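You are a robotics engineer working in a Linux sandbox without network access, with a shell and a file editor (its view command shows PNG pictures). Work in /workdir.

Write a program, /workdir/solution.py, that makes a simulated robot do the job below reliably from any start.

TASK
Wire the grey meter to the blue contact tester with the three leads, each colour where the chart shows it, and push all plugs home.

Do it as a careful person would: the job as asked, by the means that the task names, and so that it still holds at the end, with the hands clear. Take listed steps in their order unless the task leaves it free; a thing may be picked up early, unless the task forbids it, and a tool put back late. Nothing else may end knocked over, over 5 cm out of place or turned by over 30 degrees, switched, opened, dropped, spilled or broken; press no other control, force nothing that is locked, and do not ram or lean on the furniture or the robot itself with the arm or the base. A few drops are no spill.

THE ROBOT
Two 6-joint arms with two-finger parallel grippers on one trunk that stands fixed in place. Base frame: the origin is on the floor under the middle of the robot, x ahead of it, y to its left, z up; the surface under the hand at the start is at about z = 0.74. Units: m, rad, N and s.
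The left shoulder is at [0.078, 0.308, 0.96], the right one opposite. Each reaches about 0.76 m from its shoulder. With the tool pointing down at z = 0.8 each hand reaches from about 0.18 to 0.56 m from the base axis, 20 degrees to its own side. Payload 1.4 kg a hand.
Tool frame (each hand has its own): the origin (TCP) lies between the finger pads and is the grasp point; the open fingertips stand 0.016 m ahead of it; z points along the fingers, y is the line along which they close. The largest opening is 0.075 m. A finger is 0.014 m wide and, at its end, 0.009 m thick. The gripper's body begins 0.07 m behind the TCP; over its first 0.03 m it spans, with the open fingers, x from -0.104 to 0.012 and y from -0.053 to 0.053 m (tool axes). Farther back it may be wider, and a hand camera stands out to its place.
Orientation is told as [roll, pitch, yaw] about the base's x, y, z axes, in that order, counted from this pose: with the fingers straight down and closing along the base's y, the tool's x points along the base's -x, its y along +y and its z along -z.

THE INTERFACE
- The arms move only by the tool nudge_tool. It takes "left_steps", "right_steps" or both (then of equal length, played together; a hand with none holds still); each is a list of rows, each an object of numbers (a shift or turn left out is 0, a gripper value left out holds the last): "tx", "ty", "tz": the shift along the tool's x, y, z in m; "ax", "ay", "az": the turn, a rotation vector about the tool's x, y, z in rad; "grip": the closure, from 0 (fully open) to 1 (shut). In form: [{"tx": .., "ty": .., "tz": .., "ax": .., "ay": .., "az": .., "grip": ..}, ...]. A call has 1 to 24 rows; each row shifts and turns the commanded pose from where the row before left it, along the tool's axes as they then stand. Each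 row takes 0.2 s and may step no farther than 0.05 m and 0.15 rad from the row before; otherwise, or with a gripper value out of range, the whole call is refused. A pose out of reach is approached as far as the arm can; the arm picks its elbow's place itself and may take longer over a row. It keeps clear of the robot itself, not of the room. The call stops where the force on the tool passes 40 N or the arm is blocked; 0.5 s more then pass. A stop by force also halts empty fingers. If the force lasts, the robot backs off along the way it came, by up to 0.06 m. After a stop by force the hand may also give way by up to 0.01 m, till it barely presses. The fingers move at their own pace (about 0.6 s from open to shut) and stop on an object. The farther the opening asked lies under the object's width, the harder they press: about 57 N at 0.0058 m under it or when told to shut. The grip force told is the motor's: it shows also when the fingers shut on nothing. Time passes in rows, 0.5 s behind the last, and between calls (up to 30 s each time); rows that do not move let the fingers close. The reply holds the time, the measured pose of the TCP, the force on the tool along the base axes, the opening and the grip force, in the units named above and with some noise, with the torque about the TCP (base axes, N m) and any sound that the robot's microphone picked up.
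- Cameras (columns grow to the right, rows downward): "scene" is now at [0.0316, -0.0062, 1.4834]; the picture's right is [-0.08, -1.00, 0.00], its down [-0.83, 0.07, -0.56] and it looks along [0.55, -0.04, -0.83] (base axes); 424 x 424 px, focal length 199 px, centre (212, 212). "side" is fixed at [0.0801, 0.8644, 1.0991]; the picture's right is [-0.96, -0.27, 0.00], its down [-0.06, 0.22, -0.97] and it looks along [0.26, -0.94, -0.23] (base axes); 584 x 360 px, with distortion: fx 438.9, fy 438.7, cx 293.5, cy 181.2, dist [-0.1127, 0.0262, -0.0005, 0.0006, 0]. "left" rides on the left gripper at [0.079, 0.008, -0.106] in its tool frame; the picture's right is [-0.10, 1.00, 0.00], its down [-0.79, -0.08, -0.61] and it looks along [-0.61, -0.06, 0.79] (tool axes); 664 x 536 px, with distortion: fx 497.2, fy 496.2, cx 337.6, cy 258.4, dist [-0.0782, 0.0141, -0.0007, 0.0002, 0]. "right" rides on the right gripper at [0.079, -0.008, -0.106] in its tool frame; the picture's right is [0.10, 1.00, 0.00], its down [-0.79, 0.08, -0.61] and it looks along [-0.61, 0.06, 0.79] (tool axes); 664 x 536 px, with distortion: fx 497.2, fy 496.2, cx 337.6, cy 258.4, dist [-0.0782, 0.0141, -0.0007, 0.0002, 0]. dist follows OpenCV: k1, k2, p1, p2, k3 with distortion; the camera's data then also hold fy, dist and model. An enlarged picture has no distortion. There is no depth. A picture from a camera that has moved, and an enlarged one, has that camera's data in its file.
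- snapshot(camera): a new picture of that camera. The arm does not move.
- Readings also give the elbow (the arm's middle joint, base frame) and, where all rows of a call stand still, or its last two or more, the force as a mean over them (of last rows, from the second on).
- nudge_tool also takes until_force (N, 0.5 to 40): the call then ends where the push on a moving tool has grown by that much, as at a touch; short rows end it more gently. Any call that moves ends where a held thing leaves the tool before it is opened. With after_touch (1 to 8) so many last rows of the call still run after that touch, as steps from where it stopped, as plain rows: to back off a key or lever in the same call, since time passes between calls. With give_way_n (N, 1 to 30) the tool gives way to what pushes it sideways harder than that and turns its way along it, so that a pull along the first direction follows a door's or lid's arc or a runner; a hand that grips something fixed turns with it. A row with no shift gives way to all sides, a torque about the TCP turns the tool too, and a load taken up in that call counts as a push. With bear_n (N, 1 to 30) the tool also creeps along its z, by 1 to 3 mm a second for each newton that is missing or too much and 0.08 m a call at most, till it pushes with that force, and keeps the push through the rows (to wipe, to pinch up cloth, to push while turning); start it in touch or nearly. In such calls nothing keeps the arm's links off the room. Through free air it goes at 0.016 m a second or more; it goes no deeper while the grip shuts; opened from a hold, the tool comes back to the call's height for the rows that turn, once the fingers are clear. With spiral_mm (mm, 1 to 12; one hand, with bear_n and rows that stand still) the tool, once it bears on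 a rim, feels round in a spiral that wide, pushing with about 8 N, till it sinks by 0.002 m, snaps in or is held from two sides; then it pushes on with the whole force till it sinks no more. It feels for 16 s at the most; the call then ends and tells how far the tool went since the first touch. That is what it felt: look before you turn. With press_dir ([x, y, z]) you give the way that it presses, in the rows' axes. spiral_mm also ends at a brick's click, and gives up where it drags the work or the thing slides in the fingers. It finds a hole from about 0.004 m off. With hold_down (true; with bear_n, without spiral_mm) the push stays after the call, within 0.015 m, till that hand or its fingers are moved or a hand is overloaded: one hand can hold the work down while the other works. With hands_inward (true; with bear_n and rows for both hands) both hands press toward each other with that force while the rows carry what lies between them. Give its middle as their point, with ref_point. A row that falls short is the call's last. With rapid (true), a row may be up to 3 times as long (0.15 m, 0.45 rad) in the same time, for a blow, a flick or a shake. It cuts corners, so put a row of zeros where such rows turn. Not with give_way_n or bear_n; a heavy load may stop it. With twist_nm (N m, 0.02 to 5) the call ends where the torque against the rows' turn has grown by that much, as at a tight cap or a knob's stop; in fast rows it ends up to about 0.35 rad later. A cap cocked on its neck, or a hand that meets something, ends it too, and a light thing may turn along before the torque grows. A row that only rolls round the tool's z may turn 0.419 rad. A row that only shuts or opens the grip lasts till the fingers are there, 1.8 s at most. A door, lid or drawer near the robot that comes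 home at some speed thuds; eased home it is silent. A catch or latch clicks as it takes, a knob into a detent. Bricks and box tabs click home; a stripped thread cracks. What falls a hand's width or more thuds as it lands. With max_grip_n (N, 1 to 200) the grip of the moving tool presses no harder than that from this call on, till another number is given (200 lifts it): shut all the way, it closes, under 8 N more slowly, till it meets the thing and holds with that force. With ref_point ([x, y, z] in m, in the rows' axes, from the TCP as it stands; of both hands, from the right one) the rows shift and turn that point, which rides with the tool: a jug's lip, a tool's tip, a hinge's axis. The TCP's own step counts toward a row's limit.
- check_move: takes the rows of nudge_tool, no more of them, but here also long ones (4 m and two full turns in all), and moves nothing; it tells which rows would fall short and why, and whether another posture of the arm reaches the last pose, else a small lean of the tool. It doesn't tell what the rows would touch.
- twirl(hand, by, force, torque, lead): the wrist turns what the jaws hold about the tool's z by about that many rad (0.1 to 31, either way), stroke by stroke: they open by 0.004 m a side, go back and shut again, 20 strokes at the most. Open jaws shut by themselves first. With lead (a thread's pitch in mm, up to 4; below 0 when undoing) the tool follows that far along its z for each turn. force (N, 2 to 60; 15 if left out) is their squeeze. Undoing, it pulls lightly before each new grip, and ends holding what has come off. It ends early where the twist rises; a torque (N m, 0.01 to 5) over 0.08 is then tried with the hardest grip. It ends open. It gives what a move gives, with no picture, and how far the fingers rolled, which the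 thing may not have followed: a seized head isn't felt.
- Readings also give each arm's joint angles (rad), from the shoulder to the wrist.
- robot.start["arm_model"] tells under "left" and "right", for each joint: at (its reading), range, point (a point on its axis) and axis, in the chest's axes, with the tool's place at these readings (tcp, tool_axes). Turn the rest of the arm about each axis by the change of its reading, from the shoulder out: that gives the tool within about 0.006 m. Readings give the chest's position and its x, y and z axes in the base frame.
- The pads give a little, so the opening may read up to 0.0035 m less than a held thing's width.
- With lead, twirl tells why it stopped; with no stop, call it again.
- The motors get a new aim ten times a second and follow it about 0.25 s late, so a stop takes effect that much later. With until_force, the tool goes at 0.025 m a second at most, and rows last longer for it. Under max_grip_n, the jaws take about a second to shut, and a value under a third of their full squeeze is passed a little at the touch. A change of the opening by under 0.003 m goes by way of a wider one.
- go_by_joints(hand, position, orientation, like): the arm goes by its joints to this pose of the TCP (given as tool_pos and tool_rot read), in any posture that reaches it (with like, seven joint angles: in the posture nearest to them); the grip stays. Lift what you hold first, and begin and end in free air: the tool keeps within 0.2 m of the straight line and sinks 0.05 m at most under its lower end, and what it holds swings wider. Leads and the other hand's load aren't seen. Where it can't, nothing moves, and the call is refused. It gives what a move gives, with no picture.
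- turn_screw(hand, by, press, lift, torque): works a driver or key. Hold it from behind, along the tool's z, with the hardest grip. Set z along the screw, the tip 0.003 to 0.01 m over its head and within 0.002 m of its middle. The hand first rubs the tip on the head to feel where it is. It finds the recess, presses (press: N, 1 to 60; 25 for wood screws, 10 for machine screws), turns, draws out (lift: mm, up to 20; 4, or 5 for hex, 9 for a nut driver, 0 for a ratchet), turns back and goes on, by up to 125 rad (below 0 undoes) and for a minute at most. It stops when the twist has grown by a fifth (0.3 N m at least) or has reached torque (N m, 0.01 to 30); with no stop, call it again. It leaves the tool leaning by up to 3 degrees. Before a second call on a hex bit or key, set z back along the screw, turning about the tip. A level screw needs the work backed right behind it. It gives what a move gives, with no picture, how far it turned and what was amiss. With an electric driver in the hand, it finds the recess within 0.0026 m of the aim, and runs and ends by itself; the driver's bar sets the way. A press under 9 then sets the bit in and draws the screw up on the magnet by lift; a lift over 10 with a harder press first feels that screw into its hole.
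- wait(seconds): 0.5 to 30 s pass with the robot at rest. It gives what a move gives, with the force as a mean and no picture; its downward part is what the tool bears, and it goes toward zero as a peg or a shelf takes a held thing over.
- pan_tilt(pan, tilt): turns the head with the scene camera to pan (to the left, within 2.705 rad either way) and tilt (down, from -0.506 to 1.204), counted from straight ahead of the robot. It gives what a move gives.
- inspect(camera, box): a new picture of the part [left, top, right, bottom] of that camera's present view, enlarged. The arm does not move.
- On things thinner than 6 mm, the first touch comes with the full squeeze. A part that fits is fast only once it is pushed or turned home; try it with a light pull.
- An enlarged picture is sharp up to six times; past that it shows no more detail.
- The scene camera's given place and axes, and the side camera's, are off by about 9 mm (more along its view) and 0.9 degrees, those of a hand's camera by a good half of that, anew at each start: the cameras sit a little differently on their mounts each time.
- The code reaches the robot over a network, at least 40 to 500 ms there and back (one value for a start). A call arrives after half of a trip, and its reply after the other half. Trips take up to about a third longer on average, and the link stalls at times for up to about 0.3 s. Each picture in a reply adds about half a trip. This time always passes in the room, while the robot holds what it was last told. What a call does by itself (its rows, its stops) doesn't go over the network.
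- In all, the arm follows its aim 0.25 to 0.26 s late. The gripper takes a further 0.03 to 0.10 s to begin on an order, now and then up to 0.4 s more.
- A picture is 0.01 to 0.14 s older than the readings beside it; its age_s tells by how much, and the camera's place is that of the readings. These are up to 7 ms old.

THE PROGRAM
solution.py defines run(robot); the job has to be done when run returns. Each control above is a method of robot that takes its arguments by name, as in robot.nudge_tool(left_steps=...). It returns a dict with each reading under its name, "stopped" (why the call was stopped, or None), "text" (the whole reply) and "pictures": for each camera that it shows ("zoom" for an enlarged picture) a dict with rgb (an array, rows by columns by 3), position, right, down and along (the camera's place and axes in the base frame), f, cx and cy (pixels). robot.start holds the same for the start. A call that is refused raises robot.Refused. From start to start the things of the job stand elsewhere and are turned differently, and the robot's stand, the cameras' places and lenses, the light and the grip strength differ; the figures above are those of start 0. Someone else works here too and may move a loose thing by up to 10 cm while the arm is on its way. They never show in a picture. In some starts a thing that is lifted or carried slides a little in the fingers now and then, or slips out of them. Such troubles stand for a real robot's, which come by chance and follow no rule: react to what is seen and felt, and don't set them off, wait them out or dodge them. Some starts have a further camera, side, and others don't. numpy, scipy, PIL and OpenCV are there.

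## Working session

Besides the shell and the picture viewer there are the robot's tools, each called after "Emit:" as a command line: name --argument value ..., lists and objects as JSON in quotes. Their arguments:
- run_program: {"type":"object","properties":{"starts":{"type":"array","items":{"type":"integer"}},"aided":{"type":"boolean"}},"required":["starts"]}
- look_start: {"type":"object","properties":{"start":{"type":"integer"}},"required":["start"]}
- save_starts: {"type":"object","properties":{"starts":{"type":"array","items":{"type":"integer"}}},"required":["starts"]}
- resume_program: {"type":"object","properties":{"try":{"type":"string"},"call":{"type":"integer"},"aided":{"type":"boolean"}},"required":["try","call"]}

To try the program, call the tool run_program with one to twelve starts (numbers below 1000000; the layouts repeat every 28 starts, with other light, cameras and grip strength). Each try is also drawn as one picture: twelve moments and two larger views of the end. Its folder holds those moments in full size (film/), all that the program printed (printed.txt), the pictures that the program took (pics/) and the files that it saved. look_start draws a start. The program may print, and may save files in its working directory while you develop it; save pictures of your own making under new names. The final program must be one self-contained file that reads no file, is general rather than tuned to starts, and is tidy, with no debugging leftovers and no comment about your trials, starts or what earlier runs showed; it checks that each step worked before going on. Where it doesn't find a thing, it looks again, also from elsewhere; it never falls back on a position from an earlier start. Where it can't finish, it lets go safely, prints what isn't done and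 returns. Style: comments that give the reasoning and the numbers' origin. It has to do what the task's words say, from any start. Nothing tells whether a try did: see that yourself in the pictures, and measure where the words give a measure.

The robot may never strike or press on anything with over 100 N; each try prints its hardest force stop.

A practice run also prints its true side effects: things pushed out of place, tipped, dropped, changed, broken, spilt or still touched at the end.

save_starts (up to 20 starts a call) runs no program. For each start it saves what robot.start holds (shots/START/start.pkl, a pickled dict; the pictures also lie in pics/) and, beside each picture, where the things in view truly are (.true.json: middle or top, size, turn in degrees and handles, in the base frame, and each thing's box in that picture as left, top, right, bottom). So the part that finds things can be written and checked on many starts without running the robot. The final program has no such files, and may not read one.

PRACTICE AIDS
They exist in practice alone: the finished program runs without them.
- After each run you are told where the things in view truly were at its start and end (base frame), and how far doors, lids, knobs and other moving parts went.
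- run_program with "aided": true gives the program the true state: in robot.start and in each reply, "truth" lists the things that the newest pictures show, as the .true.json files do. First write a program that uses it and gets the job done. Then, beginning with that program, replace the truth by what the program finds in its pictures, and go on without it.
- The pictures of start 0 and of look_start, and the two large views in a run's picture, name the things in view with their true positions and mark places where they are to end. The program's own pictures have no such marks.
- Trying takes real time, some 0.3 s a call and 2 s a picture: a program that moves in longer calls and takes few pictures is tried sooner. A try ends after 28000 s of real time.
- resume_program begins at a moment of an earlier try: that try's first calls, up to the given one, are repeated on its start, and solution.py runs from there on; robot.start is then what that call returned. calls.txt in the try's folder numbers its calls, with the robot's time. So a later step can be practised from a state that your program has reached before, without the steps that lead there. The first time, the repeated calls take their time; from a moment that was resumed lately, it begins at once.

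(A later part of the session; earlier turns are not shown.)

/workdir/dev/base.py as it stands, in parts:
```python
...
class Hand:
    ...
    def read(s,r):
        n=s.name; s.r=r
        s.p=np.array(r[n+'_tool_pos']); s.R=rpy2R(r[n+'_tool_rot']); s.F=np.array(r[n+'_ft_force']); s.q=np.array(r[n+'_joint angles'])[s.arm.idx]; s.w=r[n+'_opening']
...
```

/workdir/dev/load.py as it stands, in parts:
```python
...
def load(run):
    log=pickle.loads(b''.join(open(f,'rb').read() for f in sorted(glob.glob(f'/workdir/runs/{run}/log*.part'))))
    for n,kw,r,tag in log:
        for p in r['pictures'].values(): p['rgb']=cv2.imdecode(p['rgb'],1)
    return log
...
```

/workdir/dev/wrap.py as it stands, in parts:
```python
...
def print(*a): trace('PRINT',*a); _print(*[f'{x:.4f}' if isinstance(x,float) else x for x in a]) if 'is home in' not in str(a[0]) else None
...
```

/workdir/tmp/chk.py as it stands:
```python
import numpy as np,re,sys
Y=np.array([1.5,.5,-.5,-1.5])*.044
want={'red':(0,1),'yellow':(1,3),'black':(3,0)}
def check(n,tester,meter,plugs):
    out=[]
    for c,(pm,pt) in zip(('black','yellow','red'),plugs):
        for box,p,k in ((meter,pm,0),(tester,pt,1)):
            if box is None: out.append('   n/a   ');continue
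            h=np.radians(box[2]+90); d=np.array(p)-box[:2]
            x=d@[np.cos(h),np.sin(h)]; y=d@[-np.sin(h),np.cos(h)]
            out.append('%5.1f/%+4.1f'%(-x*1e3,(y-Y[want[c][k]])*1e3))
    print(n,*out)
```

```bash
cd /workdir && cat > tmp/chk031.py <<'E'
exec(open('tmp/chk.py').read())
check(1023,(.533,-.211,-98),(.551,.023,-92),[((.469,-.04),(.464,-.135)),((.473,.048),(.446,-.266)),((.474,.092),(.458,-.179))])
check(1024,(.398,-.53,-135),(.54,-.354,-128),[((.437,-.357),(.388,-.427)),((.491,-.288),(.296,-.521)),((.517,-.253),(.357,-.458))])
check(1025,(.546,-.215,-95),(.565,.031,-85),[((.492,-.042),(.473,-.142)),((.485,.046),(.46,-.274)),((.481,.09),(.469,-.186))])
check(1026,(.562,-.313,-85),(.542,-.082,-91),[((.461,-.146),(.477,-.254)),((.463,-.058),(.488,-.386)),((.464,-.014),(.481,-.298))])
check(1027,(.558,-.221,-105),(.539,.014,-88),[((.463,-.056),(.498,-.136)),((.458,.032),(.463,-.264)),((.457,.076),(.487,-.179))])
check(1028,(.368,-.521,-139),(.569,-.381,-127),[((.466,-.386),(.366,-.418)),((.519,-.316),(.266,-.504)),((.545,-.28),(.333,-.447))])
check(1029,(.536,-.152,-92),(.532,.091,-83),[((.461,.016),(.459,-.083)),((.451,.103),(.455,-.216)),((.446,.147),(.458,-.127))])
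check(1030,(.545,-.221,-101),(.539,.029,-83),[((.468,-.046),(.479,-.141)),((.457,.042),(.455,-.271)),((.453,.085),(.472,-.184))])
check(1031,(.572,-.153,-91),(.618,.067,-90),[((.539,.001),(.494,-.086)),((.539,.089),(.492,-.218)),((.538,.133),(.493,-.13))])
check(1032,(.381,-.531,-136),(.526,-.357,-130),[((.423,-.357),(.374,-.428)),((.478,-.288),(.279,-.52)),((.507,-.255),(.342,-.458))])
check(1033,(.6,-.155,-90),None,[((.521,.002),(.521,-.089)),((.526,.09),(.52,-.221)),((.526,.134),(.521,-.133))])
check(1034,(.598,-.147,-86),None,[((.521,.009),(.515,-.086)),((.521,.097),(.523,-.218)),((.521,.141),(.518,-.13))])
E
python tmp/chk031.py
python - <<'E'
from PIL import Image
import os,json
ims=[]
for r in ('031_start1031','031_start1033'):
    fs=sorted((f for f in os.listdir(f'/workdir/runs/{r}/pics') if f.endswith('.png')),key=lambda f:int(f.split('_')[0]))
    i=max(k for k,f in enumerate(fs) if 'scene' in f)
    print(r,fs[i-3:])
    for f in [fs[i-1]]+fs[i+1:][:3]: ims.append(Image.open(f'/workdir/runs/{r}/pics/{f}').convert('RGB').resize((424,424)))
W=Image.new('RGB',(424*4,424*2))
for k,im in enumerate(ims): W.paste(im,((k%4)*424,(k//4)*424))
W.save('/workdir/tmp/a.png')
E
```

```text
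1023  79.8/+0.2  78.9/-0.3  78.8/+0.3  78.5/-0.6  79.4/+0.3  78.7/-0.7
1024  79.3/+0.2  79.9/-0.2  79.2/-0.2  78.5/+0.2  80.3/-0.6  79.9/-0.1
1025  79.1/-0.4  79.1/+0.4  78.4/-0.1  80.5/-0.3  78.5/+0.1  79.2/+0.2
1026  79.9/+0.6  79.5/+0.2  79.4/+0.6  80.1/-0.3  79.2/+0.6  79.4/+0.0
1027  78.4/-1.3  80.0/+0.6  80.3/-1.2  80.6/-0.1  79.8/-1.2  79.5/+0.2
1028  79.3/+0.0  79.0/+0.1  79.0/-0.2  79.7/+0.2  80.0/+0.2  78.8/+0.1
1029  79.6/+0.2  79.4/+0.3  78.9/-0.2  78.7/-0.8  78.5/+0.1  78.8/+0.3
1030  79.6/+0.2  80.1/-0.1  79.8/+0.9  78.8/-0.3  78.5/+0.1  78.7/+0.4
1031  79.0/+0.0  79.2/-0.4  79.0/-0.0  78.9/-0.4  80.0/+0.0  79.4/-0.4
1032  78.9/-0.2  79.0/+0.5  81.1/+0.0  78.8/+0.3  80.1/-0.1  79.6/+0.7
1033    n/a     79.0/+0.0    n/a     80.0/+0.0    n/a     79.0/-0.0
1034    n/a     78.5/+0.6    n/a     79.8/+0.4    n/a     78.6/+0.5
031_start1031 ['390_zoom.png', '391_left.png', '406_left.png', '418_scene.png', '419_zoom.png', '420_zoom.png', '421_zoom.png']
031_start1033 ['431_zoom.png', '432_right.png', '443_right.png', '453_scene.png', '454_zoom.png', '455_zoom.png']
```

View /workdir/tmp/a.png

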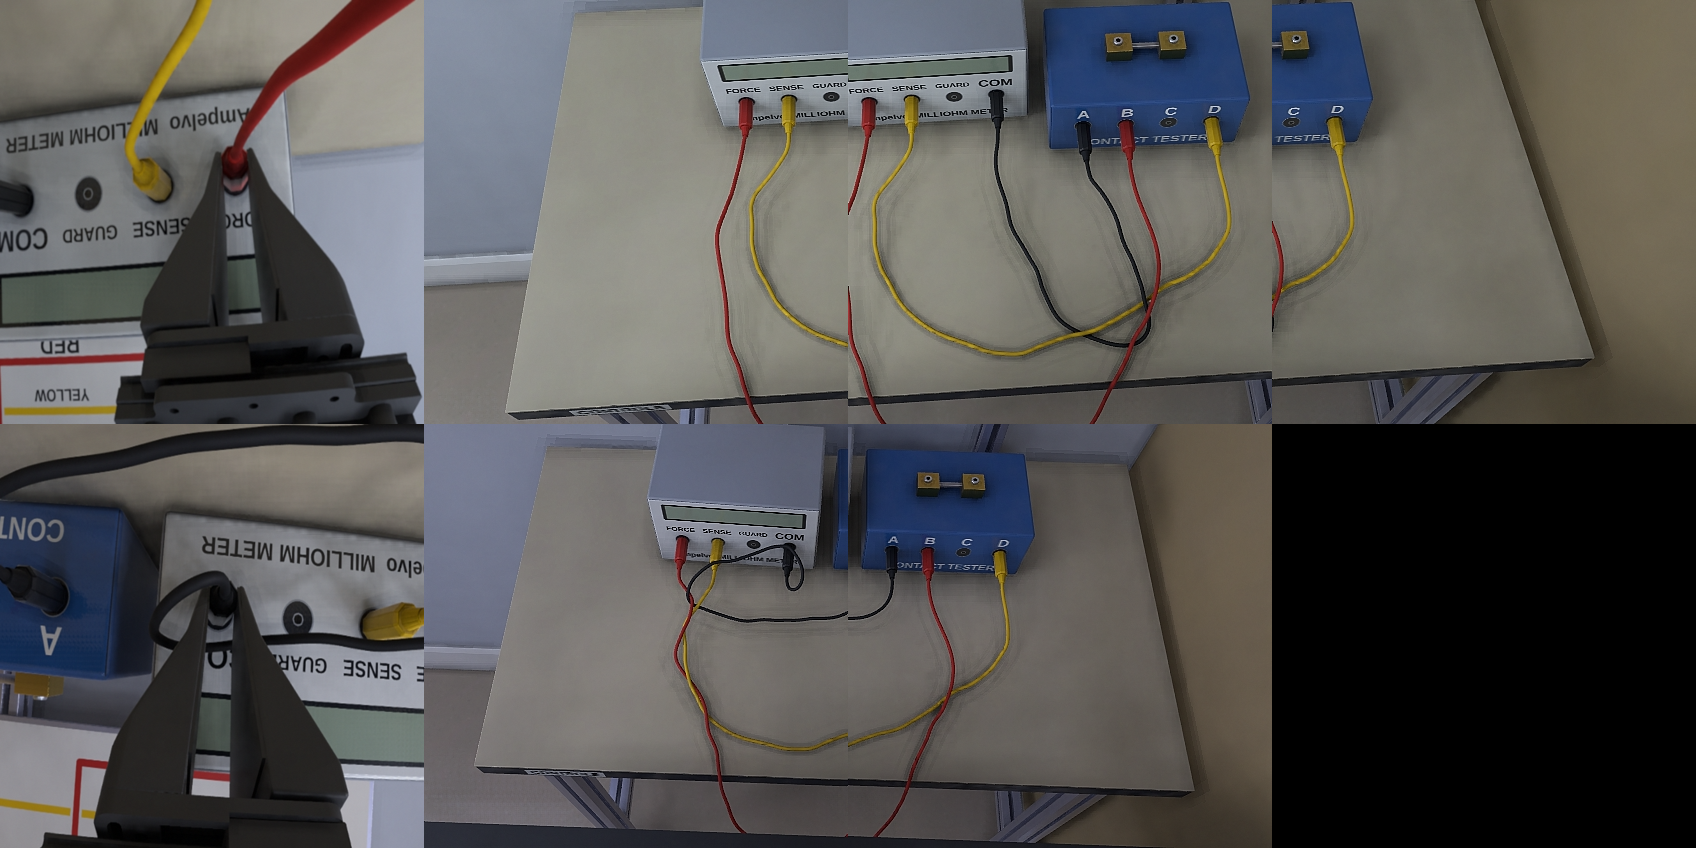

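```bash
cd /workdir && cat > tmp/chkm.py <<'E'
import glob,json
exec(open('tmp/chk.py').read())
def meter(s):
    for d in glob.glob('shots/*'):
        n=d.split('/')[1]
        if n.isdigit() and int(n)%28==s%28:
            for f in glob.glob(d+'/pics/*.true.json'):
                for t in json.load(open(f))['things']:
                    if 'meter' in t['name']:
                        k=[k for k in t if 'yaw' in k or 'turn' in k][0]
                        return (*t['centre'][:2],t[k])
for s,p in {1012:[(.52,-.092),(.52,-.004),(.52,.04)],1013:[(.541,.015),(.537,.103),(.536,.147)],1014:[(.521,.009),(.52,.097),(.52,.141)],1018:[(.505,-.101),(.504,-.013),(.503,.031)],1033:[(.521,.002),(.526,.09),(.526,.134)],1034:[(.521,.009),(.521,.097),(.521,.141)]}.items():
    check(s,None,meter(s),[(q,None) for q in p])
E
python tmp/chkm.py; cmp solution.py runs/031_start1034/solution.py && cmp solution.py runs/030_start1012/solution.py && echo same; cat runs/03[01]_*/printed.txt | grep -v "is home" | sort | uniq -c; grep -n -i -E 'trace|pickle|open\(|truth|start [0-9]|trial' solution.py
```

```text
1012  79.0/+1.0    n/a     79.0/+1.0    n/a     79.0/+1.0    n/a   
1013    n/a       n/a       n/a       n/a       n/a       n/a   
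1014  79.0/+0.0    n/a     80.0/+0.0    n/a     80.0/-0.0    n/a   
1018  80.2/+0.4    n/a     79.6/+0.4    n/a     79.9/+0.4    n/a   
1033    n/a       n/a       n/a       n/a       n/a       n/a   
1034    n/a       n/a       n/a       n/a       n/a       n/a   
same
      1 Trying again: the fingers have no room at the yellow plug.
      2 Trying again: the meter's face is not in sight.
```

```bash
cd /workdir && python - <<'E'
from PIL import Image
import os
ims=[]
for r in ('030_start1013','031_start1034'):
    fs=sorted((f for f in os.listdir(f'runs/{r}/pics') if f.endswith('.png')),key=lambda f:int(f.split('_')[0]))
    i=max(k for k,f in enumerate(fs) if 'scene' in f)
    row=[Image.open(f'runs/{r}/pics/{f}').convert('RGB').resize((500,500)) for f in fs[i+1:][:3]]
    ims.append(row)
W=Image.new('RGB',(1500,1000))
for j,row in enumerate(ims):
    for k,im in enumerate(row): W.paste(im,(k*500,j*500))
W.save('tmp/a.png')
E
```

```text
(no output)
```

View /workdir/tmp/a.png

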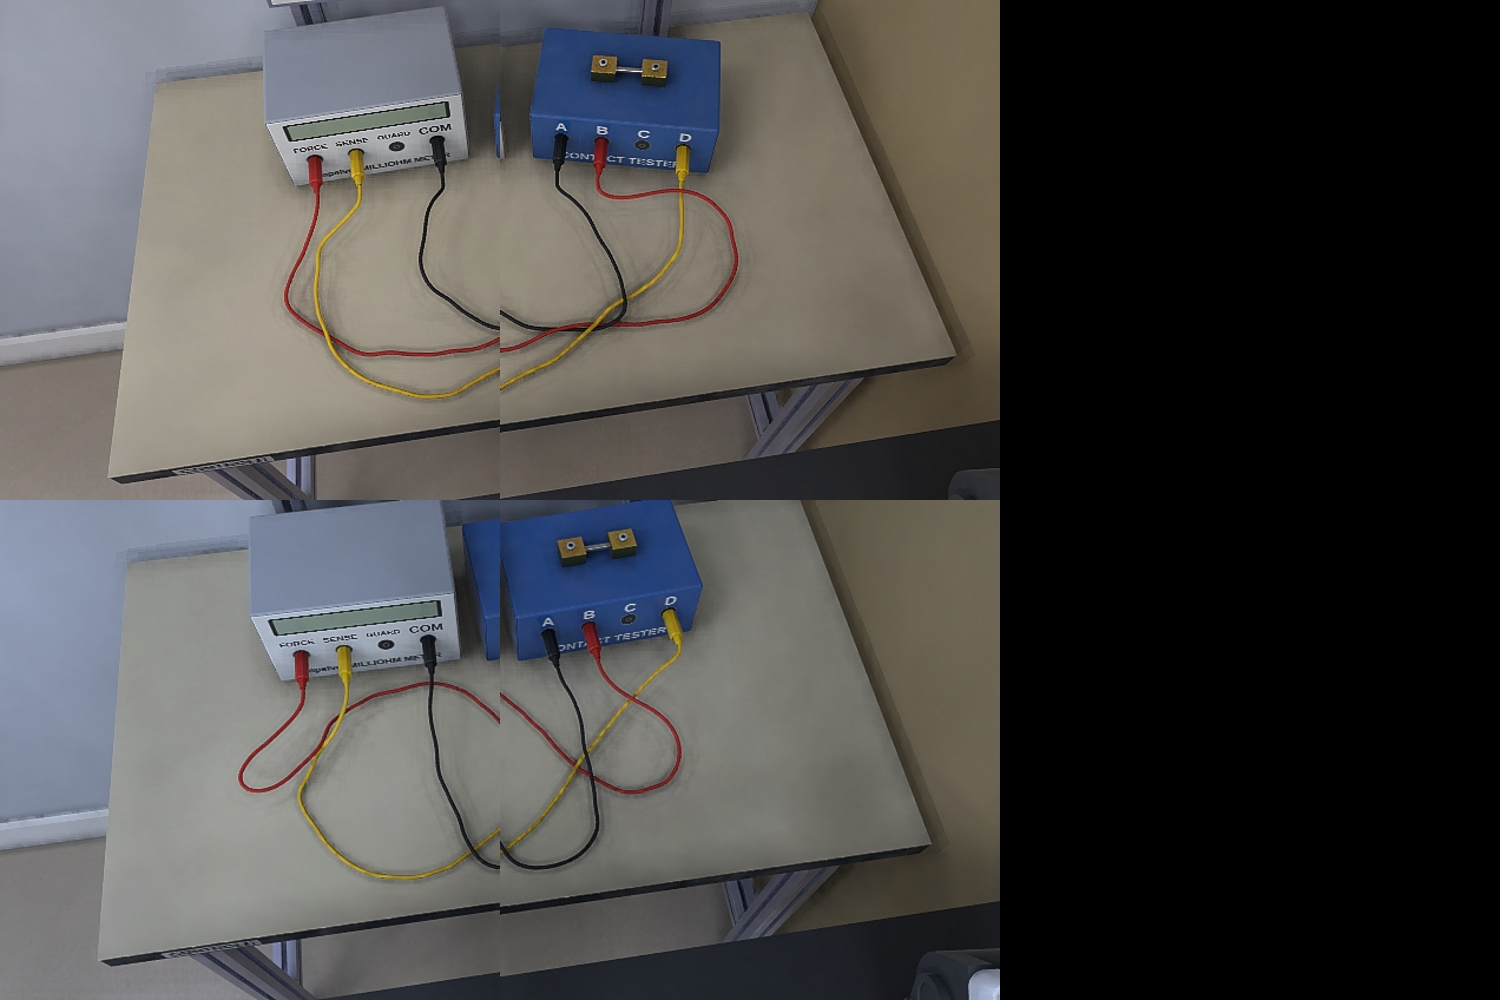

